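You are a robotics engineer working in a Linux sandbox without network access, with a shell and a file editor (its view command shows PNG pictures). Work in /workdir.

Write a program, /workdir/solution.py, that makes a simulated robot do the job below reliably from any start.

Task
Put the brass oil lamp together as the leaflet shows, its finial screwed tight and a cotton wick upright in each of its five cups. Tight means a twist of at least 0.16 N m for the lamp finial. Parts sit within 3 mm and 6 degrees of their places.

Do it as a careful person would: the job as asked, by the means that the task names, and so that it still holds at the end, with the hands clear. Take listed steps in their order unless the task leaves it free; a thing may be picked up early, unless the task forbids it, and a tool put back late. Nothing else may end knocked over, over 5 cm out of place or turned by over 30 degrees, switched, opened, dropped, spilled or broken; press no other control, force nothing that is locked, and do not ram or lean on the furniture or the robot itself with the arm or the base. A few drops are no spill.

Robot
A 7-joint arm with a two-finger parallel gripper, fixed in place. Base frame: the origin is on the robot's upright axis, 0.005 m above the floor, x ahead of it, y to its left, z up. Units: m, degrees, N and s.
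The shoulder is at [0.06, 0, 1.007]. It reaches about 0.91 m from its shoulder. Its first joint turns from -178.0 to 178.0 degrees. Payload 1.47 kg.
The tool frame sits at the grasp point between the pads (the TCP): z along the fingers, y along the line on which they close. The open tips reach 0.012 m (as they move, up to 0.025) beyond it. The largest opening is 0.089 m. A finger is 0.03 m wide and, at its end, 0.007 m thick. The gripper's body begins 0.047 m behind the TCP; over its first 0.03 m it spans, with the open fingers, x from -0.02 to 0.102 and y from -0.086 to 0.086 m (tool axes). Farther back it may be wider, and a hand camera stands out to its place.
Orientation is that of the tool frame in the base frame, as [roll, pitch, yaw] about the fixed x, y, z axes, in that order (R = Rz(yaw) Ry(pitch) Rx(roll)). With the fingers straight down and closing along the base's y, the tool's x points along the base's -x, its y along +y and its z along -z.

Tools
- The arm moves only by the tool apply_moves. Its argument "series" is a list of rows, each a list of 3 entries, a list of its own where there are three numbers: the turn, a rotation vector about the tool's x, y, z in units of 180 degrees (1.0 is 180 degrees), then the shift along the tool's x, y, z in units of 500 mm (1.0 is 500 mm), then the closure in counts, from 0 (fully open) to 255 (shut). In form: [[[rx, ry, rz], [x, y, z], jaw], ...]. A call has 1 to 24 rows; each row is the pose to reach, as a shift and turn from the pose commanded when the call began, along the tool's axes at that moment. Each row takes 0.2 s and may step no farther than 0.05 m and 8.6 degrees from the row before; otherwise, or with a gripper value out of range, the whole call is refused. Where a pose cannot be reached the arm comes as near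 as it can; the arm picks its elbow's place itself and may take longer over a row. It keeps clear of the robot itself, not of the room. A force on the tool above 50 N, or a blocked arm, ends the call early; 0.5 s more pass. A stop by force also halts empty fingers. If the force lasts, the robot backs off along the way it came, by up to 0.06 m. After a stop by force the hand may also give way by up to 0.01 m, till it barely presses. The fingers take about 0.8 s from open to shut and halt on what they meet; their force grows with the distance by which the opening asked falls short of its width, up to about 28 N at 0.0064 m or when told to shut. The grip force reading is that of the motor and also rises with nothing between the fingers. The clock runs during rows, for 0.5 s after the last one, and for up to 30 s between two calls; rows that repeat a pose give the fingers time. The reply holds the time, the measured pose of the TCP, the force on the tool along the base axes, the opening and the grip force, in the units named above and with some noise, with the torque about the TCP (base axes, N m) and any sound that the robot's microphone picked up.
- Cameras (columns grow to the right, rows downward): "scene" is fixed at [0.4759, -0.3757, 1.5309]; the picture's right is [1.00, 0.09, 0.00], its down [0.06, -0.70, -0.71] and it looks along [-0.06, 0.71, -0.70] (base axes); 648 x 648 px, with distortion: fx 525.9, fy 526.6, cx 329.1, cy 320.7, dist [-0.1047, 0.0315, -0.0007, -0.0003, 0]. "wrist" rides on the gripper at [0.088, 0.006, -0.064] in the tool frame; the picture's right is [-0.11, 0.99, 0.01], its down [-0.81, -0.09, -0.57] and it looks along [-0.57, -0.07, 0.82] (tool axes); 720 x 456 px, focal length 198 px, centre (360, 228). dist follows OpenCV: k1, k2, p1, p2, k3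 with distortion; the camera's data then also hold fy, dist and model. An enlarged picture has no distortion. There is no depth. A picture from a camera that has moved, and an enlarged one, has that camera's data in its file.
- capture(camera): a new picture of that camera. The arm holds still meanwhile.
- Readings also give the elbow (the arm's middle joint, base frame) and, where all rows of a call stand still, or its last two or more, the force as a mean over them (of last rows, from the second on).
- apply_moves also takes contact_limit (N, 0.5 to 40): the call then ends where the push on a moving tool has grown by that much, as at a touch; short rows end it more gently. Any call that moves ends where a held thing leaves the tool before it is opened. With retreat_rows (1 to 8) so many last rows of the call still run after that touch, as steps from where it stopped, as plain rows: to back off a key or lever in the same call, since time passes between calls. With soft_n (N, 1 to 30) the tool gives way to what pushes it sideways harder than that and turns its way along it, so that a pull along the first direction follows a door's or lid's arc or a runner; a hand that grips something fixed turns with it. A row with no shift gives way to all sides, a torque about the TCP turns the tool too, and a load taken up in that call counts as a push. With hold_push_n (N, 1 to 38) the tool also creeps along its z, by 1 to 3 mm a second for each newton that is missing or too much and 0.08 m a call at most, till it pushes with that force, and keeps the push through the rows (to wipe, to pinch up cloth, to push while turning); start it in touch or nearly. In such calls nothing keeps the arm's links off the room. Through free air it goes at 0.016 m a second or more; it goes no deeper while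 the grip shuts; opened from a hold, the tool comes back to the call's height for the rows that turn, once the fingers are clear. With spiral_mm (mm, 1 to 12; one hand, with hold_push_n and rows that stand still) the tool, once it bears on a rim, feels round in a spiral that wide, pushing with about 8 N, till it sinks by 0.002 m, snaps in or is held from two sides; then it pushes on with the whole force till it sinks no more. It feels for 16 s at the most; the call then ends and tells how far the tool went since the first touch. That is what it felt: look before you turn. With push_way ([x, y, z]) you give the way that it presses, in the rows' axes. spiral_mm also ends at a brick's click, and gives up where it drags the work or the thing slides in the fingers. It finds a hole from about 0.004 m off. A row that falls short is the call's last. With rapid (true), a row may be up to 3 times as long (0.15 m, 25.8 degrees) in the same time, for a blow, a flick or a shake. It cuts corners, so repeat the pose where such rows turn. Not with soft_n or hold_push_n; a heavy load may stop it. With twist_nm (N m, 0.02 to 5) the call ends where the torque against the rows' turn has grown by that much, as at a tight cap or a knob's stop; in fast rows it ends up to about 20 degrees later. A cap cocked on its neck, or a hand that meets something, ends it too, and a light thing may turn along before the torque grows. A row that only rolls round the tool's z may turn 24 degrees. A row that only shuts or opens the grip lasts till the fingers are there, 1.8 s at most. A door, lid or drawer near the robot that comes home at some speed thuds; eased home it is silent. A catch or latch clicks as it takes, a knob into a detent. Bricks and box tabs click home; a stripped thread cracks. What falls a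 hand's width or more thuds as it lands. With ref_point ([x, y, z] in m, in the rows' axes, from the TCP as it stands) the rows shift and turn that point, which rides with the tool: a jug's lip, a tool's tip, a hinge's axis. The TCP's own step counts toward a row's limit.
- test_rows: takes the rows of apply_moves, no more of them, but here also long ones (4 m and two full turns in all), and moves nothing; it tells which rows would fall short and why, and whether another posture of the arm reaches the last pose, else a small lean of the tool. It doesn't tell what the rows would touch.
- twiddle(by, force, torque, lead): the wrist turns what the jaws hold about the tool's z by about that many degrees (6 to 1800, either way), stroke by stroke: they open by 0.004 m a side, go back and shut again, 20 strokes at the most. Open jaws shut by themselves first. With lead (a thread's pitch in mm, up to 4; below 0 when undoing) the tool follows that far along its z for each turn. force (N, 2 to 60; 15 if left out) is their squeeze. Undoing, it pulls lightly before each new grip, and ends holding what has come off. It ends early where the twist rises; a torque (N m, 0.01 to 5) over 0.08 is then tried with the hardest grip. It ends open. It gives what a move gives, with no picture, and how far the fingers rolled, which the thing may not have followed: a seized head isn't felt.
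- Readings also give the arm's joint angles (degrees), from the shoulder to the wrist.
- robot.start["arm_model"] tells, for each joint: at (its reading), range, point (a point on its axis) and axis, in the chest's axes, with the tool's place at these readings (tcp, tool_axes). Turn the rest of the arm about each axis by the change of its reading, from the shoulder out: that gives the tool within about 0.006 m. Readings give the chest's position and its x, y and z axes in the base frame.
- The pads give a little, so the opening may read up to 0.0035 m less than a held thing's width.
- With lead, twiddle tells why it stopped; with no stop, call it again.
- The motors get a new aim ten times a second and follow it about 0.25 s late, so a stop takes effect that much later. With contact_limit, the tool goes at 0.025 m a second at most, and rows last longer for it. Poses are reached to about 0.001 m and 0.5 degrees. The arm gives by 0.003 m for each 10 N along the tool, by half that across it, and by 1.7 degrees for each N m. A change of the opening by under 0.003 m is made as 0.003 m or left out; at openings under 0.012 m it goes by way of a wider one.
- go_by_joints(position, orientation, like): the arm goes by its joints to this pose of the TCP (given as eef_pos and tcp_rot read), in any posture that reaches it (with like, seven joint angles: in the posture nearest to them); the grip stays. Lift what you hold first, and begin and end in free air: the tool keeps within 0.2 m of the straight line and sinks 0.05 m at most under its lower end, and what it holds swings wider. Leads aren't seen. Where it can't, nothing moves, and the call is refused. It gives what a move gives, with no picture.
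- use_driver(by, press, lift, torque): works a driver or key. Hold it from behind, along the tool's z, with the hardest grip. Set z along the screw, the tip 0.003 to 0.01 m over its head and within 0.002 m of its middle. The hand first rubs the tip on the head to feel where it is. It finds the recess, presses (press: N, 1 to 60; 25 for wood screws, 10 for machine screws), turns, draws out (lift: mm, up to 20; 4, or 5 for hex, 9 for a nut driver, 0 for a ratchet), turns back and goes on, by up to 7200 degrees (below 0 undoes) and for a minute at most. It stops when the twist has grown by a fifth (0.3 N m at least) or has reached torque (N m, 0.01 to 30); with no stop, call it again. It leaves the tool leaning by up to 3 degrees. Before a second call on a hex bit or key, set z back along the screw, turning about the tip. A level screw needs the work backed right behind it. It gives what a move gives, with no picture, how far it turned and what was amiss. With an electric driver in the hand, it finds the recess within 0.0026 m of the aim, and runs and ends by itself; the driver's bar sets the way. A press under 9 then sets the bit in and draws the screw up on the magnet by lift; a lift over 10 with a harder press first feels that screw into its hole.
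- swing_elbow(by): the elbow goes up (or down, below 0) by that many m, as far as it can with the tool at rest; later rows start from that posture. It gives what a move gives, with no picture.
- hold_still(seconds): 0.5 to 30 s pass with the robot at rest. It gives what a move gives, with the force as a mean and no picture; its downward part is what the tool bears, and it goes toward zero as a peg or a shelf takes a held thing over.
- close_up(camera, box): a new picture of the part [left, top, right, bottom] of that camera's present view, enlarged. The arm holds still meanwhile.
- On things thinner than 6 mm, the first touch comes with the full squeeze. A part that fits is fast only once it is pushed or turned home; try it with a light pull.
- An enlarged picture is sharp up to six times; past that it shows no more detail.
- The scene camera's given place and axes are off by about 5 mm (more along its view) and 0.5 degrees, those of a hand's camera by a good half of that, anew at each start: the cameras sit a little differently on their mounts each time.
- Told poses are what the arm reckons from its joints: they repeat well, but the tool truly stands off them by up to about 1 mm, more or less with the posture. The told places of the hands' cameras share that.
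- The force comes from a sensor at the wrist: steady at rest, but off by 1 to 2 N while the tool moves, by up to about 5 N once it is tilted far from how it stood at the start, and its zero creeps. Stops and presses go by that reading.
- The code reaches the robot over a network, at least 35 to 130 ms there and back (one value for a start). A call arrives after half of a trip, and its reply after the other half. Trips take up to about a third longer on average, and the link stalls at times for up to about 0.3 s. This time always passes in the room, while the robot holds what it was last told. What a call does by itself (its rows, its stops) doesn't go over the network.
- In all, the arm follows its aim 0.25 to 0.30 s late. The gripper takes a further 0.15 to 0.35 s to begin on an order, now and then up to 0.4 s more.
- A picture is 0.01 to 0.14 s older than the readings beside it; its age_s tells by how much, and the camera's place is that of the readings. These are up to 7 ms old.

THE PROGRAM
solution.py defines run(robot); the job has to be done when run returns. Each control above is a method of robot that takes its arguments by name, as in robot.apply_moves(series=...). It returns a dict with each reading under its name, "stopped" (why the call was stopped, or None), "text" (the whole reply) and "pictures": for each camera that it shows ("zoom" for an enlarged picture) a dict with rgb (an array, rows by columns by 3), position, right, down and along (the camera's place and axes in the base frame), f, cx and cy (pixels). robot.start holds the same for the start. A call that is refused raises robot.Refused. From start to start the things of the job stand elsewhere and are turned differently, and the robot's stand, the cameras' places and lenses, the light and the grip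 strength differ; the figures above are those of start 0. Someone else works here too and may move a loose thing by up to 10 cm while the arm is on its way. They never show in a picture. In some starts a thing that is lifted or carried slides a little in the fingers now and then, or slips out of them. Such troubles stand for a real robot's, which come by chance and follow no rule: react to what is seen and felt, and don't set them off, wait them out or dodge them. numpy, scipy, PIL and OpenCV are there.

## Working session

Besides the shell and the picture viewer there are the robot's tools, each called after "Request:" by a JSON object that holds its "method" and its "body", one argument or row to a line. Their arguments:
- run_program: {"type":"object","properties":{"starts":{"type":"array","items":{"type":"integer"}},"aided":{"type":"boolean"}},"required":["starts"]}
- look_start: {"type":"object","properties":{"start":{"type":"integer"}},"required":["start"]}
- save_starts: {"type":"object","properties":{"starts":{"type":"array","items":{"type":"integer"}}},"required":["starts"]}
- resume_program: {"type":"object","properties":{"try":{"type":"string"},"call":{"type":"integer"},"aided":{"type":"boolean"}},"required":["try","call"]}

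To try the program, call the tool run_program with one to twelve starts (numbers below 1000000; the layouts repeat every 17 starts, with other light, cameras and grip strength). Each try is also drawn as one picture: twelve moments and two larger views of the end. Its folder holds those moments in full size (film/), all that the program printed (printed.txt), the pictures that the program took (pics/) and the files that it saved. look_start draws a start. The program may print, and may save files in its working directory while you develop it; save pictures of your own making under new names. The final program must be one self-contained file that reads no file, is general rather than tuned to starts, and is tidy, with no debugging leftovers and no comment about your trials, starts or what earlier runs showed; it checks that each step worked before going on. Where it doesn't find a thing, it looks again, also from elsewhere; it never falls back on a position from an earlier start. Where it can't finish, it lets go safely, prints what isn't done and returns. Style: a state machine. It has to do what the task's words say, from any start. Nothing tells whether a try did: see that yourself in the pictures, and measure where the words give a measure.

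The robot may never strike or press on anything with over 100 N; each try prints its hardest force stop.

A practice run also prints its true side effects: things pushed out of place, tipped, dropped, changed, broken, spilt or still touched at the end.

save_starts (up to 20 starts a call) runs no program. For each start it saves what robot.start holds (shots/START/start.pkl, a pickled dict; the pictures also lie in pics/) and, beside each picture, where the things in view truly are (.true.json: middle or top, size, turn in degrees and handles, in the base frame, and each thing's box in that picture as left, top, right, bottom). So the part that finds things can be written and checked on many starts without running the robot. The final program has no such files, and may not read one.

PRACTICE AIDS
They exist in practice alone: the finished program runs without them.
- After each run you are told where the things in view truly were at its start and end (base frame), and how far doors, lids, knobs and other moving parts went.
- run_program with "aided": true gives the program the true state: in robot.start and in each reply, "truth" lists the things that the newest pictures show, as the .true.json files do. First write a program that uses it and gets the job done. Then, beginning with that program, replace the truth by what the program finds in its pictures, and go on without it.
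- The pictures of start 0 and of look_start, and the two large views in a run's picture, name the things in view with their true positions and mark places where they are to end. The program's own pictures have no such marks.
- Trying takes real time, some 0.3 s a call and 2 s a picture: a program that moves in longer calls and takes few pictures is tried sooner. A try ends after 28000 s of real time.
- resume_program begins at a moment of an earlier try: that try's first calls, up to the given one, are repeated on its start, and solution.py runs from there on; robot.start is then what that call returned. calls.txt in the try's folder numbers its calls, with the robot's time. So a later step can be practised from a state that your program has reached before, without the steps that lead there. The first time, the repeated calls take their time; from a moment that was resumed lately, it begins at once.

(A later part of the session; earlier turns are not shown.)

```bash
cd /workdir && cat src/f_plan.py src/g_table.py
```

```text
# ---------------------------------------------------------------- choosing grips

class Terrain:
    """Heights of the given point clouds round a place. The hand comes and goes vertically,
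    so where it clears these heights, its whole way is clear."""
    CELL = 1.5 * MM
    MARGINS = np.array([3, 6, 9, 15, 24, 39, 60]) * MM

    def __init__(self, clouds, centre, floor, radius=0.42):
        self.origin, self.side = centre[:2] - radius, int(2 * radius / self.CELL)
        heights = np.full((self.side, self.side), floor, np.float32)
        for cloud in clouds:
            cloud = cloud[abs(cloud - centre)[:, :2].max(1) < radius - self.MARGINS[-1] - 3 * self.CELL]
            np.maximum.at(heights.ravel(), self._cells(cloud), cloud[:, 2].astype(np.float32))
        self.levels = []
        for growth in np.diff(self.MARGINS, prepend=0):
            heights = cv2.dilate(heights, disc(2 * round(growth / self.CELL) + 1))
            self.levels.append(heights.ravel())

    def _cells(self, points):
        cells = np.clip((points[..., :2] - self.origin) / self.CELL, 0, self.side - 1).astype(np.int32)
        return cells[..., 0] * self.side + cells[..., 1]

    def room(self, points, gap):
        """For each set of points, the widest sideways margin within which they stay gap above everything."""
        cells, z = self._cells(points), (points[..., 2] - gap).astype(np.float32)
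        room = np.zeros(points.shape[:-2])
        for margin, heights in zip(self.MARGINS, self.levels):
            clear = (heights[cells] <= z).all(-1)
            if not clear.any():
                break
            room = np.where(clear, margin, room)
        return room


@dataclass(frozen=True, eq=False)
class Grip:
    held: Thing                # the thing in the tool frame
    width: float
    cost: float
    play: float = 17 * MM      # how much wider than that the fingers open

    @property
    def wide(self):
        return self.width + self.play

    @property
    def loose(self):
        return self.width + min(self.play, 10 * MM)

    def tool(self, thing, roll):
        return thing.pose @ Pose(np.zeros(3), turn(UP * roll)) @ self.held.pose.inverse()


@dataclass(frozen=True, eq=False)
class Site:
    """Where the hand takes or leaves a thing, and the arm's posture high above that."""
    thing: Thing
    tool: Pose
    joints: np.ndarray
    cost: float


@dataclass(frozen=True, eq=False)
class Errand:
    thing: Thing
    grip: Grip
    take: Site
    leave: Site

    @property
    def cost(self):
        return self.grip.cost + self.take.cost + self.leave.cost


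@lru_cache(None)
def hand_at(millimetres):
    return Hand(millimetres * MM)


def side_grips(thing, goal, sill):
    """Sound ways to hold a thing with its axis between the pads. The pads stay above what it lies on,
    and at the goal they stay more than sill above its lowest point."""
    heights, radii = thing.shape.silhouette * thing.scale
    x, depth = (v.ravel() * MM for v in np.meshgrid(np.arange(-14, 15, 2), np.arange(-1, 20, 0.5)))
    for band, lean in itertools.product(thing.shape.bands, np.arange(-170, 181, 10) * DEG):
        low, high, width = np.array(band) * MM * thing.scale
        R = tool_axes(0, lean).T
        pad, half = Hand(width).boxes[0]
        places = np.column_stack([x, 0 * x, fingertip(width) - depth]) - R[:, 2] * (low + high) / 2
        spare = np.inf
        for tilt, least in ((thing.tilt, 0), (goal.tilt, sill)):
            slant = min((np.angle(np.exp(1j * (lean + side * tilt))) for side in (1, -1)), key=lambda a: abs(a - 0.3))
            up = tool_axes(0, slant)[2]
            lowest = places @ up + (thing.shape.cloud @ R.T @ up).min() * thing.scale
            pad_end = min((fingertip(width) - back) * up[2] for back in (0, 18 * MM)) - half[0] * abs(up[0])
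            spare = np.minimum(spare, pad_end - lowest - least if -65 < slant / DEG < 105 else 0)
        if spare.max() < 2 * MM:
            continue

        def inset(points):
            return (half[::2] - abs(points[:, ::2] + (places - pad.p)[:, None, ::2])).min(-1)

        bulge = np.flatnonzero(radii > width / 2 + 0.4 * MM)[::2]
        chords = np.sqrt(radii[bulge] ** 2 - width ** 2 / 4) * np.linspace(-1, 1, 15)[:, None]
        wider = (chords[..., None] * R[:, 0] + np.outer(heights[bulge], R[:, 2])).reshape(-1, 3)
        straight = heights[(heights >= low) & (heights <= high) & (radii > width / 2 - 0.4 * MM)]
        insets = inset(np.outer(straight, R[:, 2]))
        span = np.where(insets > 0.5 * MM, straight, 0).max(1) - np.where(insets > 0.5 * MM, straight, 1).min(1)
        sound = (inset(wider) < -0.8 * MM).all(1) & (insets.max(1) > 3 * MM) & (span > 3 * MM) & (spare > 2 * MM)
        cost = (4 / np.clip(insets.max(1) / MM, 1, 11) + 6 / np.clip(span / MM, 1, 12) + 0.3 * (lean / 1.6) ** 2
                + abs(x) * 5 + 0.3 / np.clip(spare / MM, 1, 6))
        choices = [sound & (spare > least * MM) for least in (2, 5, 8)] + [sound & (x * np.sign(lean) < -9 * MM)]
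        for k in {np.where(choice, cost, np.inf).argmin() for choice in choices if choice.any()}:
            yield Grip(thing.at(Pose(places[k], R)), width, cost[k])


def end_grips(thing):
    """Ways to hold a thing by its two ends."""
    face = thing.shape.silhouette[1, [0, -1]].min() * thing.scale
    for side, x, depth in itertools.product((1, -1), np.array([-9, 0, 9]) * MM, np.array([-2, 1, 4, 8]) * MM):
        if depth + 0.6 * face > 4 * MM:
            R = turn([side * 90 * DEG, 0, 0])
            place = np.array([x, 0, fingertip(thing.height) - depth]) - R[:, 2] * thing.height / 2
            yield Grip(thing.at(Pose(place, R)), thing.height, 1.5 + abs(x) * 20 + 15 * MM / (depth + face))


def grips_for(thing, goal, sill):
    grips = list(side_grips(thing, goal, sill))
    if min(np.sin(thing.tilt), np.sin(goal.tilt)) > 0.8:
        grips += end_grips(thing)
    grips += [replace(grip, play=6 * MM, cost=grip.cost + 1.2) for grip in grips]
    return sorted(grips, key=lambda grip: grip.cost)


class Planner:
    """Finds a grip with which the hand can take a thing and leave it at a goal without touching anything else."""
    ROLLS = np.arange(0, 360, 6) * DEG
    PORCH = 0.07               # height over a site at which the hand stops on its way

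    def __init__(self, model, table):
        self.model, self.table = model, table
        self.shunned = []          # poses of the tool at which something went wrong

    def misgivings(self, tools):
        """How often something went wrong at, over or under each pose."""
        return np.array([sum(norm((bad.p - tool.p) * LEVEL) < 0.03 and abs(bad.R - tool.R).max() < 0.4
                             for bad in self.shunned) for tool in tools])

    def aloft(self, tool, held=None):
        """The same pose at the height where the hand and what it holds pass over everything."""
        points = np.vstack([hand_at(30).fingers, hand_at(30).body] + ([held.cloud] if held else []))
        return tool.at_height(self.table.ceiling + 25 * MM - (points @ tool.R[2]).min())

    def ascent(self, tool, held=None):
        """The two poses by which the hand goes aloft: straight up, as far as the arm's length allows."""
        top = self.aloft(tool, held)
        return [self.model.drawn_in(tool.at_height(z)) for z in (min(tool.p[2] + self.PORCH, top.p[2]), top.p[2])]

    def site(self, grip, thing, terrain, opening, coming_from):
        """The best way for the hand, opened that far, to be at thing with this grip; None if there is none."""
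        tools = [grip.tool(thing, roll) for roll in self.ROLLS]
        return self.best_site(thing, tools, terrain, (grip.width, opening), coming_from)

    def best_site(self, thing, tools, terrain, openings, coming_from):
        tools, costs = np.array(tools), np.zeros(len(tools))
        shut, hand = (hand_at(round(opening / MM)) for opening in openings)
        for points, gap, least in ((shut.fingers, MM, 3 * MM), (hand.body, 5 * MM, 6 * MM), (hand.fingers, MM, 3 * MM)):
            room = terrain.room(np.array([tool.out(points) for tool in tools]), gap)
            tools, costs = tools[room >= least], (costs + (least + 2 * MM) / (room + 4 * MM))[room >= least]
            if not len(tools):
                return None
        porches, tops = zip(*(self.ascent(tool, thing.at(tool.inverse() @ thing.pose)) for tool in tools))
        joints, strain, links = self.model.postures(tools)
        for poses in [tools] + [[low.shifted(share * (top.p - low.p)) for low, top in zip(porches, tops)]
                                for share in (0, 0.25, 0.5, 0.75, 1)]:
            lower = joints
            joints, more, links = self.model.postures(poses, lower)
            usable = (abs(joints - lower).max(1) < 35 * DEG) & (terrain.room(links, 55 * MM) >= 60 * MM)
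            for k, (pose, tool) in enumerate(zip(poses, tools)):
                if usable[k] and norm((pose.p - tool.p) * LEVEL) > MM:
                    points = np.vstack([pose.out(hand.fingers), pose.out(hand.body), thing.cloud + pose.p - tool.p])
                    usable[k] = terrain.room(points, 10 * MM) >= 15 * MM
            strain = np.where(usable, np.maximum(strain, more), np.inf)
        costs += strain + self.misgivings(tools) + 0.12 * norm((joints - coming_from)[:, 4:])
        best = costs.argmin()
        return Site(thing, tools[best], joints[best], costs[best]) if costs[best] < np.inf else None

    def route(self, start, start_joints, goal, goal_joints, held):
        """Rows of a sweep round the shoulder, aloft, that ends in the given posture; None if there is none."""
        share = np.linspace(0, 1, 25)
        bearings, reaches = (np.interp(share, (0, 1), measure(np.array([start.p, goal.p])))
                             for measure in (self.model.bearing, self.model.reach))
        near = start_joints + share[:, None] * (goal_joints - start_joints)
        least = np.angle(complex(*goal.R[:2, 1]) * complex(*start.R[:2, 1]).conjugate())
        best, lowest = None, np.inf
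        for spin, detour in itertools.product((least, least - np.copysign(2 * np.pi, least)),
                                              (0, -0.06, 0.06, -0.12, 0.12, -0.2, 0.2, -0.28)):
            unspun = Pose(goal.p, turn(-UP * spin) @ goal.R)
            poses = []
            for s, bearing, reach in zip(share, bearings, reaches + detour * np.sin(np.pi * share)):
                between = start.toward(unspun, s)
                pose = Pose(self.model.shoulder + reach * heading(bearing), turn(UP * spin * s) @ between.R)
                poses.append(pose.at_height(max(between.p[2], self.aloft(pose, held).p[2])))
            joints, strain, _ = self.model.postures(poses[1:-1], near[1:-1])
            jump = abs(np.diff([start_joints, *joints, goal_joints], axis=0)[:, 3:]).max()
            cost = strain.mean() + 3 * abs(detour) + 0.2 * abs(spin) + jump
            if jump < 40 * DEG and cost < lowest:
                best, lowest = [start, *poses[1:-1], goal], cost
        return best

    def stopovers(self, start, goal, held, depth=3):
        """Postures between two others such that swinging from one to the next keeps the hand aloft."""
        middle = (start + goal) / 2
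        before, pose, after = (self.model.forward(joints)[0] for joints in (start, middle, goal))
        sag = self.aloft(pose, held).p[2] - pose.p[2]
        if depth == 0 or (sag < 8 * MM and norm(pose.p - (before.p + after.p) / 2) < 0.12
                          and abs(goal - start)[4:6].max() < 90 * DEG):
            return []
        middle[5] = np.copysign(max(abs(middle[5]), 25 * DEG), middle[5])     # a straight wrist is singular
        pose = self.model.forward(middle)[0]
        while self.aloft(pose, held).p[2] + 0.01 * depth > pose.p[2] and middle[1] > -60 * DEG:
            middle[1] -= DEG
            pose = self.model.forward(middle)[0]
        return self.stopovers(start, middle, held, depth - 1) + [middle] + self.stopovers(middle, goal, held, depth - 1)

    def plan(self, thing, goals, joints, sill=0.0):
        """The cheapest errand that brings a thing to one of the goals, or None."""
        here = self.table.terrain(thing.middle, without=thing)
        ends = [(goal, self.table.terrain(goal.middle, without=thing)) for goal in goals]
        starts = [thing, thing.flipped()] if thing.shape.reversible else [thing]
        best = None
        for grip in grips_for(thing, goals[0], sill):
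            if best and grip.cost + 1 > best.cost:
                break
            take = cheapest(self.site(grip, start, here, grip.wide, joints) for start in starts)
            if take and not (best and grip.cost + take.cost > best.cost):
                leave = cheapest(self.site(grip, goal, there, grip.loose, take.joints) for goal, there in ends)
                best = cheapest([best, leave and Errand(thing, grip, take, leave)])
        return best

    def stroke(self, thing, joints):
        """How the shut fingertips, set on a lying thing's crest, can roll it toward open ground:
        their site and their shift, or None."""
        crest = thing.cloud[thing.cloud[:, 2] > thing.cloud[:, 2].max() - 0.5 * MM].mean(0)
        terrain = self.table.terrain(thing.middle, without=thing)
        for roll in self.table.ways_out(thing):
            tools, shift = [], 1.6 * roll                  # the crest runs ahead of the middle
            start = crest + unit(roll) * (PAD_HALF_WIDTH - 3 * MM) - shift / 2
            for way, lean in itertools.product((roll, -roll), np.arange(-35, 36, 7) * DEG):
                R = tool_axes(np.arctan2(way[1], way[0]), 0) @ turn([lean, 0, 0])
                tools.append(Pose(start - R @ [0, 7 * MM * np.sign(lean), fingertip(0)], R))
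            tools = [tool for tool in tools if self.best_site(thing, [tool.shifted(shift)], terrain, (0, 0), joints)]
            site = tools and self.best_site(thing, tools, terrain, (0, 0), joints)
            if site:
                return site, shift
        return None


def first(options):
    return next(filter(None, options), None)


def cheapest(options):
    return min(filter(None, options), key=lambda option: option.cost, default=None)


# ---------------------------------------------------------------- what is known of the table

def overlap(a, b):
    """Whether two things would take up the same space."""
    if norm(a.middle - b.middle) > a.extent + b.extent:
        return False
    small, large = sorted((a, b), key=lambda thing: thing.extent)
    points = large.pose.into(small.cloud + 0.3 * (small.middle - small.cloud)) / large.scale
    return np.mean(norm(points[:, :2]) < np.interp(points[:, 2], *large.shape.silhouette, 0, 0)) > 0.1


class Table:
    def __init__(self, foot, shoulder):
        self.foot, self.boards, self.leaflet, self.shoulder = foot, [], None, shoulder
        self.loose = []            # things that lie about
        self.phantoms = []         # things that a closer look did not confirm
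        self.mounted = []          # things on the lamp, in the foot's frame
        self.column = Lathe([(0, -100), (65, -100), (65, 60), (0, 60)], shoulder / MM).cloud(4 * MM)

    @property
    def z(self):
        return self.foot.pose.p[2]

    @property
    def scale(self):
        return self.foot.scale

    @property
    def lamp(self):
        return [self.foot] + [thing.at(self.foot.pose @ thing.pose) for thing in self.mounted]

    @property
    def stack(self):
        """The foot and the brass parts on it, from the bottom up."""
        return [thing for thing in self.lamp if thing.shape is not WICK]

    @property
    def seat(self):
        """Where the next brass part belongs."""
        return Pose(self.foot.pose.p + UP * (SEAT_HEIGHT * self.scale + sum(thing.height for thing in self.stack[1:])))

    @property
    def whole_lamp(self):
        """The stack as one thing."""
        lathes = [lathe.placed(self.foot.pose.into(thing.pose.out(lathe.offset * self.scale)) / self.scale)
                  for thing in self.stack for lathe in thing.shape.lathes]
        return replace(self.foot, shape=Shape("lamp", lathes))

    @property
    def cups(self):
        """The floors of the mounted dish's cups."""
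        return [floor for thing in self.stack if thing.shape is DISH
                for floor in thing.pose.out((CUP_PLACES + UP * CUP_FLOOR) * self.scale)]

    def mount(self, thing):
        self.mounted.append(thing.at(self.foot.pose.inverse() @ thing.pose))

    def clouds(self, without=None):
        clouds = [item.cloud for item in self.boards + self.lamp + self.loose if item is not without]
        return clouds + [self.leaflet.cloud + 1.5 * MM * self.leaflet.pose.R[:, 2]]

    @property
    def ceiling(self):
        leaflet = self.leaflet.corners[:, 2].max() if self.leaflet else self.z + 0.29
        return max(leaflet, self.foot.top[2] + (FINIAL.height * self.scale if self.cups else 0))

    def terrain(self, centre, without=None):
        return Terrain(self.clouds(without) + [self.column], centre, self.z)

    def could_hold(self, thing):
        """Whether a thing can be there: not afloat, not in the leaflet's stand and not in another thing."""
        forward = unit(self.leaflet.pose.R[:, 2] * [1, 1, 0])
        offset = thing.middle - self.leaflet.points([0, -1])
        in_stand = abs(offset @ self.leaflet.pose.R[:, 0]) < self.leaflet.half[0] + 6 * MM and offset @ forward < 6 * MM
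        return (not in_stand and -7 * MM < thing.cloud[:, 2].min() - self.z < 20 * MM
                and not any(overlap(thing, other) for other in self.loose)
                and not any(other.shape is thing.shape and norm(other.middle - thing.middle) < 5 * MM
                            for other in self.phantoms))

    def free_places(self, thing):
        """On each board, the place for a thing that is most open and easy to reach."""
        others = [other for other in self.loose + [self.foot] if other is not thing]
        for board in self.boards:
            places = board.cloud[board.inset(board.cloud) > thing.extent + 15 * MM]
            room = np.min([norm((places - other.middle)[:, :2]) - other.radius for other in others], 0)
            yield places[(np.minimum(room, 0.13) - 0.3 * abs(norm((places - self.shoulder)[:, :2]) - 0.5)).argmax()]

    def ways_out(self, thing):
        """Shifts by which a lying thing can be rolled to where it has more room, the best first. They keep
        it on its board, and close to the ground between boards and leaflet, which is surely table."""
        if np.sin(thing.tilt) < 0.7:
            return []
        points, floor = np.vstack(self.clouds(thing)), thing.cloud[:, 2].min() + 6 * MM
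        shifts = np.outer([0, 8, -8, 16, -16, 28, -28], MM * unit(np.cross(UP, thing.axis)))
        places = thing.middle + shifts
        room = np.minimum(KDTree(points[points[:, 2] > floor, :2]).query(places[:, :2])[0], thing.radius + 0.03)
        merit = room - 0.15 * norm(places - self.foot.pose.p) - 0.1 * norm(shifts)
        sides = ConvexHull(np.vstack([slab.corners for slab in self.boards + [self.leaflet]])[:, :2]).equations
        margins = [25 * MM - (places[:, :2] @ sides[:, :2].T + sides[:, 2]).max(1)]
        margins += [board.inset(places) - thing.radius for board in self.boards_under(thing)]
        sound = np.all([margin >= min(margin[0], 0) for margin in margins], 0) & (merit > merit[0])
        return shifts[sound][np.argsort(-merit[sound])]

    def boards_under(self, thing):
        return [board for board in self.boards
                if board.inset(thing.middle) > -thing.extent and thing.cloud[:, 2].min() > board.middle[2] - 6 * MM]

    def teeters(self, thing):
        """Whether a thing lies so near a board's edge that any jolt may send it rolling off."""
        heights, radii = thing.shape.silhouette * thing.scale
        balance = thing.pose.out(UP * np.average(heights, weights=radii ** 2))
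        return np.sin(thing.tilt) > 0.5 and any(board.inset(balance) < 6 * MM for board in self.boards_under(thing))

    def ground(self, points):
        """The height of the table or board under each point."""
        return np.max([np.full(points.shape[:-1], self.z)]
                      + [board.middle[2] * (board.inset(points) > 2 * MM) for board in self.boards], 0)

    def grounded(self, thing):
        """The thing set exactly onto what it rests on, if it was seen nearly so or sunk into it."""
        if np.sin(thing.tilt) < 2.5 * DEG * thing.roughness / Shape.roughness:
            thing = thing.at(thing.pose.turned(swing(thing.axis, UP * thing.axis[2]), thing.middle))
        ground = self.ground(thing.cloud)
        gap = (thing.cloud[:, 2] - ground).min()
        sunk = gap < 0 and self.ground(thing.middle) == ground.max()
        return thing.at(thing.pose.shifted(-UP * gap)) if abs(gap) < 4 * MM or sunk else thing
```

```bash
cd /workdir && cat src/h_find.py src/i_scout.py
```

```text
# ---------------------------------------------------------------- finding things in pictures

BOARD_HALF = np.array([0.121, 0.150])
BOARD_THICKNESS = 12 * MM
LEAFLET_HALF = np.array([0.2, 0.1433])
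LEAFLET_SLOPE = 60 * DEG
LEAFLET_LIFT = 6.5 * MM        # of its lower edge, by its stand
LEAFLET_RULING = (*((-0.96, y, 0.96, y) for y in (0.796, 0.213, -0.372, -0.954)),
                  *((x, -0.954, x, 0.796) for x in (-0.96, -0.48, 0.96)),
                  *((x, -0.372, x, 0.796) for x in (0, 0.48)), (0.24, -0.954, 0.24, -0.372))
STEM_ICONS = ((-0.052, 0.735), (0.428, 0.735), (0.908, 0.735), (-0.532, 0.151), (-0.052, 0.151))
ICON_ELEVATION = 32 * DEG
SURE = 0.5                     # support that leaves no doubt
LIKELY = 0.36                  # support that chance does not give
FAINT = 0.2                    # support that is worth a closer look


def find_foot(guess, views, span):
    step = max(span / 50, 3 * MM)
    guess = sweep(guess, views[:1], span, step)
    sized = (sweep(replace(guess, scale=scale), views[:1], 4 * step, 2 * MM) for scale in np.arange(0.86, 1.15, 0.02))
    return likeliest(fit(foot, views, 3 * MM, shift=(0.02, 0.02, 0), tilt=0.01, size=0.05, slack=0)
                     for foot in likeliest(sized, 5))


def refit_board(board, views, reach=4 * MM):
    return fit(board, views, reach, shift=(0.03, 0.03, 0), tilt=(0, 0, 0.3), size=0.1)


def find_boards(table, view):
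    """The boards round the foot that the table does not list yet."""
    boards = list(table.boards)
    guesses = [likeliest(sweep(Slab(Pose(place, turn(UP * yaw)), BOARD_HALF), [view], 0.17, 10 * MM)
                         for yaw in np.arange(0, 180, 6) * DEG)
               for place in ring(table.foot.pose.p + UP * BOARD_THICKNESS, 0.29)[::2]]
    for board in likeliest((refit_board(refit_board(guess, [view], 15 * MM), [view]) for guess in guesses), 6):
        wooden = sample(view.warmth, view.project(board.cloud)[None]).mean() > 0.8
        if board.support > SURE and wooden and all(other.inset(board.middle) < -0.08 for other in boards):
            boards.append(board)
    return boards[len(table.boards):]


def find_leaflet(table, view, place, facing):
    """What looks most like the leaflet within 0.3 m of place, turned roughly toward that azimuth."""
    def standing(place, R, size):
        height = table.z + LEAFLET_LIFT + size * LEAFLET_HALF[1] * np.sin(LEAFLET_SLOPE)
        return Slab(Pose(place, R).at_height(height), size * LEAFLET_HALF, LEAFLET_RULING, pale=True)

    turns = (turn(UP * (facing + yaw)) @ turn([LEAFLET_SLOPE, 0, 0]) for yaw in np.arange(40, 141, 4) * DEG)
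    guesses = likeliest((sweep(standing(place, R, 1), [view], 0.3, 6 * MM) for R in turns), 3)
    guesses = likeliest((sweep(standing(guess.middle, guess.pose.R, size), [view], 0.02, 2 * MM)
                         for guess in guesses for size in np.arange(0.92, 1.09, 0.02)), 8)
    return likeliest(refit_leaflet(table, guess, view) for guess in guesses)


def refit_leaflet(table, leaflet, view):
    """One picture leaves its distance open; that follows from its standing on the table."""
    eye = view.pose.p
    leaflet = fit(leaflet, [view], 4 * MM, shift=(0.03, 0.03, MM), tilt=(0, 0, 0.3), size=0.01)
    stretch = (table.z + LEAFLET_LIFT - eye[2]) / (leaflet.points([0, -1])[2] - eye[2]) - 1
    return leaflet.at(leaflet.pose.shifted(stretch * (leaflet.middle - eye))).grown(stretch)


def outline_widths(mask):
    """The widths of a figure at even steps from top to bottom, as shares of its height."""
    widths = mask.sum(1)[mask.any(1)]
    return np.interp(np.linspace(0.03, 0.97, 24), np.linspace(0, 1, len(widths)), widths) / len(widths)


def read_stem_order(leaflet, view):
    """The stem's parts in the order of the leaflet's icons, or None if these aren't clear."""
    x, y = np.meshgrid(np.linspace(-1, 1, 240), np.linspace(1, -1, 240))
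    icons, drawings = [], []
    for icon in STEM_ICONS:
        window = view.project(leaflet.points(icon + np.dstack([x, y]) * 14 * MM / leaflet.half))
        red, _, blue = cv2.split(cv2.GaussianBlur(sample(view.rgb, window).astype(np.float32), (0, 0), 1.5))
        yellow = red - blue
        labels, _ = ndimage.label(yellow > np.percentile(yellow, [30, 95]).mean())
        if not labels.any():
            return None
        icons.append(outline_widths(ndimage.binary_fill_holes(labels == np.bincount(labels[labels > 0]).argmax())))
    for shape in STEM:
        heights, radii = shape.silhouette / 0.06
        depths = (y[..., None] - heights * np.cos(ICON_ELEVATION)) / np.sin(ICON_ELEVATION)
        drawings.append(outline_widths((np.hypot(x[..., None], depths) < radii).any(2)))
    mismatch = ((np.array(icons)[:, None] - drawings) ** 2).mean(2)
    steps, parts = linear_sum_assignment(mismatch)
    TRACE("icons", mismatch)
    return [STEM[part] for part in parts] if mismatch[steps, parts].max() < 0.03 else None


def blobs(view, size, half=256):
    """Pixels with edges of all directions close by, and how clear the faintest of these are."""
    for cell in np.ndindex(*(view.size // (2 * half) + 1)):
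        middle = (2 * np.array(cell) + 1) * half
        part = view.cropped(middle, half + 2 * size)
        maps = cv2.dilate(part.edge_maps(0), np.ones((size, size), np.uint8))[::2, ::2]
        clarity = cv2.GaussianBlur(np.sort(maps, 2)[..., :3].mean(2) / 255, (0, 0), size / 6)
        for row, column in np.argwhere((clarity > 0.7) & (clarity >= cv2.dilate(clarity, disc(size // 2)))):
            pixel = 2 * np.array([column, row]) + view.centre - part.centre
            if abs(pixel - middle).max() <= half:
                yield pixel, clarity[row, column]


def poses_at(thing, place, tilts):
    """A thing resting at place in every way that it can with these tilts."""
    for tilt in np.radians(tilts):
        if tilt <= np.pi / 2 or not thing.shape.reversible:
            count = 1 + int(18 * np.sin(tilt))
            for azimuth in np.arange(count) * 2 * np.pi / count:
                yield from rolls_of(thing.resting(place, tilt, azimuth))


def rolls_of(thing, step=8):
    """The turns of a thing about its own axis that look different, so many degrees apart."""
    return [thing.at(thing.pose @ Pose(np.zeros(3), turn(UP * roll)))
            for roll in np.arange(0, 72, step if thing.shape is DISH else 72) * DEG]


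def best_roll(thing, views):
    return likeliest(sweep(guess, views, 0, MM) for guess in rolls_of(thing, 1))


def recognise(guesses, views, span, known, lifts=(0.0, BOARD_THICKNESS)):
    """The guess that the pictures bear out best, moved to its place."""
    near = [thing for thing in known if norm(thing.middle - guesses[0].middle) < thing.radius + 0.17]
    swept = likeliest((sweep(guess, views, span + 0.7 * guess.radius, 3 * MM, lifts, near) for guess in guesses), 99)
    tried = swept[:3] + [guess for k, guess in enumerate(swept) if k > 2 and guess.support > 0.8 * swept[0].support
                         and sum(other.shape is guess.shape for other in swept[:k]) < 2]
    best = likeliest(fit(sweep(guess, views, 3 * MM, MM, np.arange(-6, 7, 2) * MM), views, hidden_by=near, in_sight=0.5)
                     for guess in tried)
    best = fit(best_roll(best, views), views, 1.5 * MM, hidden_by=near, in_sight=0.5)
    easily_mimicked = best.pale and best.tilt > 30 * DEG
    return replace(best, support=best.support * (0.8 if easily_mimicked else 1.0))


@dataclass(eq=False)
class Spot:
    """A place where one of two views shows something, and what that seems to be."""
    place: np.ndarray
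    clarity: float
    view: View
    views: list
    thing: Thing = None

    @property
    def support(self):
        return self.thing.support if self.thing else 0.0

    def explained_by(self, things):
        around = ring(self.place, 7 * MM)
        return any(np.any(thing.crossings(around, unit(self.view.pose.p - around)), 0).mean() > 0.5 for thing in things)


def find_spots(table, views, centre, radius):
    spots = [Spot(view.on_level(pixel, table.z + 22 * MM), clarity, view, views) for view in views
             for pixel, clarity in blobs(view, int(24 * MM * view.focal[0] / norm(centre - view.pose.p)))]
    return [spot for spot in spots
            if norm(spot.place - centre) < radius and all(view.shows(spot.place[None])[0] for view in views)]


def name_spots(table, spots, wanted):
    """Adds the wanted shapes to the table's loose things as far as they are at the spots. Plain
    cases are settled first; odd poses and faint outlines count only for what is then still missing."""
    wanted = list(wanted)

    def examine(spot, odd):
        known = table.lamp + table.loose + [table.leaflet]
        place = np.append(spot.place[:2], table.z)
        guesses = [] if spot.explained_by(known) else [
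            guess for shape in dict.fromkeys(wanted)
            for guess in poses_at(Thing(shape, Pose(place), table.scale), place, shape.odd_tilts if odd else shape.tilts)]
        if guesses:
            thing = recognise(guesses, [view.around(spot.place, 0.15) for view in spot.views], 14 * MM, known)
            TRACE(spot, thing, odd)
            if table.could_hold(thing) and (not spot.thing or spot.thing.shape not in wanted
                                            or thing.support > 1.15 * spot.support):
                spot.thing = thing

    def settle(spot, least):
        if spot.support > least and spot.thing.shape in wanted and table.could_hold(spot.thing):
            table.loose.append(table.grounded(spot.thing))
            wanted.remove(spot.thing.shape)

    spots = sorted(spots, key=lambda spot: -spot.clarity)
    for odd in (False, True):
        for spot in spots:
            if not odd or spot.clarity > 0.85 or spot.support > LIKELY:
                examine(spot, odd)
                settle(spot, SURE)
    for spot in likeliest(spots, len(spots)):
        settle(spot, LIKELY)


# ---------------------------------------------------------------- getting about and looking

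ROUGH_TABLE_HEIGHT = 0.74      # of an ordinary table; it only aims the first look
PARTS = STEM + (DISH, FINIAL) + (WICK,) * len(CUP_PLACES)


class Mover:
    """Takes the hand, and what it holds, from place to place over the top of everything."""

    def __init__(self, arm, table):
        self.arm, self.planner = arm, Planner(arm.model, table)

    def rise(self):
        porch, top = self.planner.ascent(self.arm.aim, self.arm.held)
        if top.p[2] > self.arm.aim.p[2] + 2 * MM:
            self.arm.move(porch, top)

    def go_over(self, site):
        """Travels to aloft over a site; returns the pose at which to stop on the way down."""
        porch, top = self.planner.ascent(site.tool, self.arm.held)
        self.travel(top, site.joints)
        return porch

    def travel(self, tool, joints):
        arm = self.arm
        self.rise()
        route = arm.held and self.planner.route(arm.aim, arm.joints, tool, joints, arm.held)
        if route:
            arm.move(*route[1:])
            return
        try:
            self.swing(tool, joints)
        except Refusal:
            TRACE("refused", (np.degrees(arm.joints).round(), np.degrees(joints).round()))
            self.planner.shunned.append(tool)
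            self.relax(arm.joints[0])
            self.relax(joints[0])
            self.swing(tool, joints)

    def swing(self, tool, joints):
        for stopover in self.planner.stopovers(self.arm.joints, joints, self.arm.held):
            self.arm.swing_to(self.arm.model.forward(stopover)[0], stopover)
        self.arm.swing_to(tool, joints)

    def relax(self, bearing):
        """Takes up an easy posture, aloft, at that bearing."""
        tool = Pose(self.arm.model.shoulder + 0.5 * heading(bearing), tool_axes(bearing, 0))
        tool = self.planner.aloft(tool, self.arm.held).shifted(UP * 0.06)
        self.swing(tool, self.arm.model.postures([tool])[0][0])

    def go_to_easiest(self, tools, drawbacks):
        """Travels to one of several poses, raised where need be; returns its index."""
        tools = [tool.at_height(max(tool.p[2], self.planner.aloft(tool, self.arm.held).p[2])) for tool in tools]
        joints, strain, _ = self.arm.model.postures(tools)
        best = np.argmin(strain + drawbacks + self.planner.misgivings(tools))
        if strain[best] == np.inf:
            raise Setback("a pose is out of reach")
        self.travel(tools[best], joints[best])
        return best

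    def look_from(self, eye, target, azimuth=None):
        """Brings the camera to eye, or as near to that as is easy for the arm."""
        out, shifts = heading(self.arm.model.bearing(eye)), np.arange(-0.24, 0.25, 0.04)
        self.go_to_easiest([self.arm.viewpoint(eye + shift * out, target, azimuth) for shift in shifts], 15 * abs(shifts))
        self.arm.rest()


class Scout:
    """Looks round with the empty hand and keeps the table up to date."""

    def __init__(self, mover, table):
        self.mover, self.arm, self.model, self.table = mover, mover.arm, mover.arm.model, table
        self.slants = itertools.cycle((0.0, 0.0, 0.3, -0.3, 0.15))     # vary the viewpoints from one look to the next

    def axes_at(self, point):
        """The level directions away from the shoulder and to the left of that."""
        bearing = self.model.bearing(point)
        return heading(bearing), heading(bearing + 90 * DEG)

    def overviews(self):
        """Wide pictures of the table: the scene camera's, then the hand's from ever other places."""
        yield View.of(self.arm.call("capture", camera="scene")["pictures"]["scene"])
        for bearing in np.radians([20, -20, 60, -60]):
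            eye = Pose(self.model.shoulder + 0.48 * heading(bearing)).at_height(self.table.z + 0.55).p
            self.mover.look_from(eye, eye - UP)
            yield self.arm.wide_view()

    def sight_foot(self, guess, offset, azimuth):
        """Looks at the foot from that offset; returns it as seen and the views."""
        base = guess.pose.p
        self.mover.look_from(base + offset, base + 0.1 * UP, self.model.bearing(base) + azimuth)
        views = [self.arm.photograph(ring(base, guess.radius), 0.035), self.arm.photograph(guess.top, 0.04)]
        foot = fit(find_foot(guess, views, 0.04), views, 1.5 * MM, tilt=0.01, slack=0)
        TRACE("foot", foot, views)
        return foot, views

    def measure_foot(self):
        """Finds the foot. Seen from all round it gives the table's height, the parts' size and the camera's mount."""
        for view in self.overviews():
            foot = find_foot(Thing(FOOT, Pose(view.on_level(view.centre, self.table.z)), 1.0), [view], 0.5)
            left, sightings = self.axes_at(foot.middle)[1], []
            for height, aside, azimuth in ((0.38, 0.2, 90), (0.44, 0.26, 0), (0.44, -0.26, 0),
                                           (0.38, -0.2, -90), (0.42, 0.16, -90)):
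                if foot.support > FAINT:
                    foot, views = self.sight_foot(foot, height * UP + aside * left, azimuth * DEG)
                    sightings += [(foot, views)] * (foot.support > LIKELY)
            if len(sightings) == 5:
                self.table.foot, self.arm.mount_error = fit_mount(sightings)
                return
        raise Setback("the lamp's foot isn't to be seen")

    def read_leaflet(self):
        """Finds the leaflet and returns the stem's parts in its order."""
        base = self.table.foot.pose.p
        for aside in np.radians([0, 35, -35, 70, -70]):
            azimuth = self.model.bearing(base) + aside
            place = base + 0.3 * heading(azimuth)
            self.mover.look_from(base + 0.5 * UP, place + 0.08 * UP, azimuth)
            wide = self.arm.wide_view()
            leaflet = find_leaflet(self.table, wide, place, azimuth + np.pi)
            TRACE("leafwide", leaflet, [wide])
            view = self.arm.photograph(leaflet.corners, 0.01, least_zoom=4)
            leaflet = refit_leaflet(self.table, leaflet, view)
            TRACE("leaflet", leaflet, [view])
            order = leaflet.support > SURE and read_stem_order(leaflet, view)
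            if order:
                self.table.leaflet = leaflet
                return order
        raise Setback("the leaflet can't be read")

    def find_boards(self):
        base = self.table.foot.pose.p
        out, left = self.axes_at(base)
        for aside in (0, 0.2, -0.2):
            if len(self.table.boards) < 2:
                self.mover.look_from(base + aside * left + 0.56 * UP - 0.04 * out, base + aside * left)
                self.table.boards += find_boards(self.table, self.arm.wide_view())

    def two_views(self, centre, radius):
        """Sharp pictures of a circle round centre from two sides."""
        out, left = self.axes_at(centre)
        reach, across = self.model.reach(centre), unit(left + next(self.slants) * out)
        eyes = [centre + (np.clip(reach, 0.42, 0.56) - reach) * out + side * across + 0.42 * UP for side in (0.13, -0.13)]
        views = []
        for eye in sorted(eyes, key=lambda eye: norm(eye - self.arm.pose.p)):
            self.mover.look_from(eye, centre)
            views.append(self.arm.photograph(ring(centre, radius), 0.01, least_zoom=5))
        return views

    def survey(self, centres, radius):
        """Takes stock anew of the loose things round these places."""
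        table, spots = self.table, []
        for centre in sorted(centres, key=lambda centre: norm(centre - self.arm.pose.p)):
            centre = np.append(centre[:2], table.z)
            views = self.two_views(centre, radius)
            TRACE("pano", (centre, radius), views)
            coarse = [view.halved() for view in views]
            table.boards = [refit_board(board, coarse) if norm(board.corners - centre).max() < radius else board
                            for board in table.boards]
            table.loose = [thing for thing in table.loose if norm(thing.middle - centre) > radius - thing.extent]
            spots += find_spots(table, views, centre, radius)
        name_spots(table, spots, self.missing())

    def search(self, shape, last_seen=None):
        """Surveys the place where something went astray, then the boards, then, for that shape, all round."""
        table = self.table
        if last_seen is not None:
            self.survey([last_seen], 0.22)
        if self.missing():
            self.find_boards()
            self.survey([board.middle for board in table.boards], 0.3)
        out, left = self.axes_at(table.foot.middle)
        for aside, ahead in ((0, 0), (0.3, 0.2), (-0.3, 0.2), (0.48, -0.08), (-0.48, -0.08)):
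            if all(thing.shape is not shape for thing in table.loose):
                self.survey([table.foot.middle + aside * left + ahead * out], 0.28)
        TRACE("loose", table.loose)
        TRACE("missing", [shape.name for shape in self.missing()])

    def view_lamp(self):
        """Measures the lamp's place anew, even if it was moved; returns views of it from two sides."""
        table, views = self.table, []
        out, left = self.axes_at(table.foot.middle)

        def portrait(lamp):
            base, top = lamp.pose.p, lamp.pose.p + UP * table.foot.height
            return self.arm.photograph([*ring(base, lamp.radius), *ring(top - 0.03 * UP, 0.075), top + 0.05 * UP],
                                       0.012, least_zoom=4)

        for side in sorted((left, -left), key=lambda side: -side @ self.arm.pose.p):
            self.mover.look_from(table.foot.pose.p + 0.42 * UP + 0.22 * side - 0.03 * out, table.foot.middle)
            lamp = table.whole_lamp
            views.append(portrait(lamp))
            if fit(lamp, views[-1:], shift=0.02 * LEVEL, tilt=0).support < FAINT:
                lamp = sweep(lamp, [self.arm.wide_view()], 0.12, 3 * MM)
                views[-1] = portrait(lamp)
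            lamp = fit(lamp, views, 4 * MM, shift=0.02 * LEVEL, tilt=0)
            if lamp.support > FAINT:
                table.foot = table.foot.at(lamp.pose)
        TRACE("lamp", table.lamp + [replace(table.foot, support=lamp.support)], views)
        return views

    def review_lamp(self, order):
        """Lists as mounted just what is seen in its place. The stem's parts can't come off, so they are seen once."""
        table, views = self.table, self.view_lamp()

        def confirm(shape, pose, least):
            guess = best_roll(Thing(shape, pose, table.scale), views)
            guess = sweep(guess, views, 0, MM, np.arange(14 if shape is FINIAL else 1) * MM)
            seen = fit(guess, views, 2 * MM, shift=2 * MM, tilt=8 * DEG, hidden_by=table.lamp, in_sight=0.3)
            TRACE("confirm", (shape.name[:4], round(seen.support, 2), ((seen.pose.p - pose.p) * 1000).round(1), round(seen.tilt / DEG)) if seen.support > least else round(seen.support, 2))
            if seen.support > least and norm(seen.middle - guess.middle) < 3 * MM and seen.tilt < 6 * DEG:
                table.mount(seen.at(seen.pose.turned(swing(seen.axis, UP), seen.middle)))
                return True
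            return False

        table.mounted = [thing for thing in table.mounted if thing.shape in STEM]
        for shape in order[len(table.mounted):order.index(WICK)]:
            if not confirm(shape, table.seat, FAINT):
                return
        for cup in table.cups:
            confirm(WICK, Pose(cup), LIKELY)

    def missing(self):
        listed = Counter(thing.shape for thing in self.table.loose + self.table.mounted)
        return list((Counter(PARTS) - listed).elements())
```

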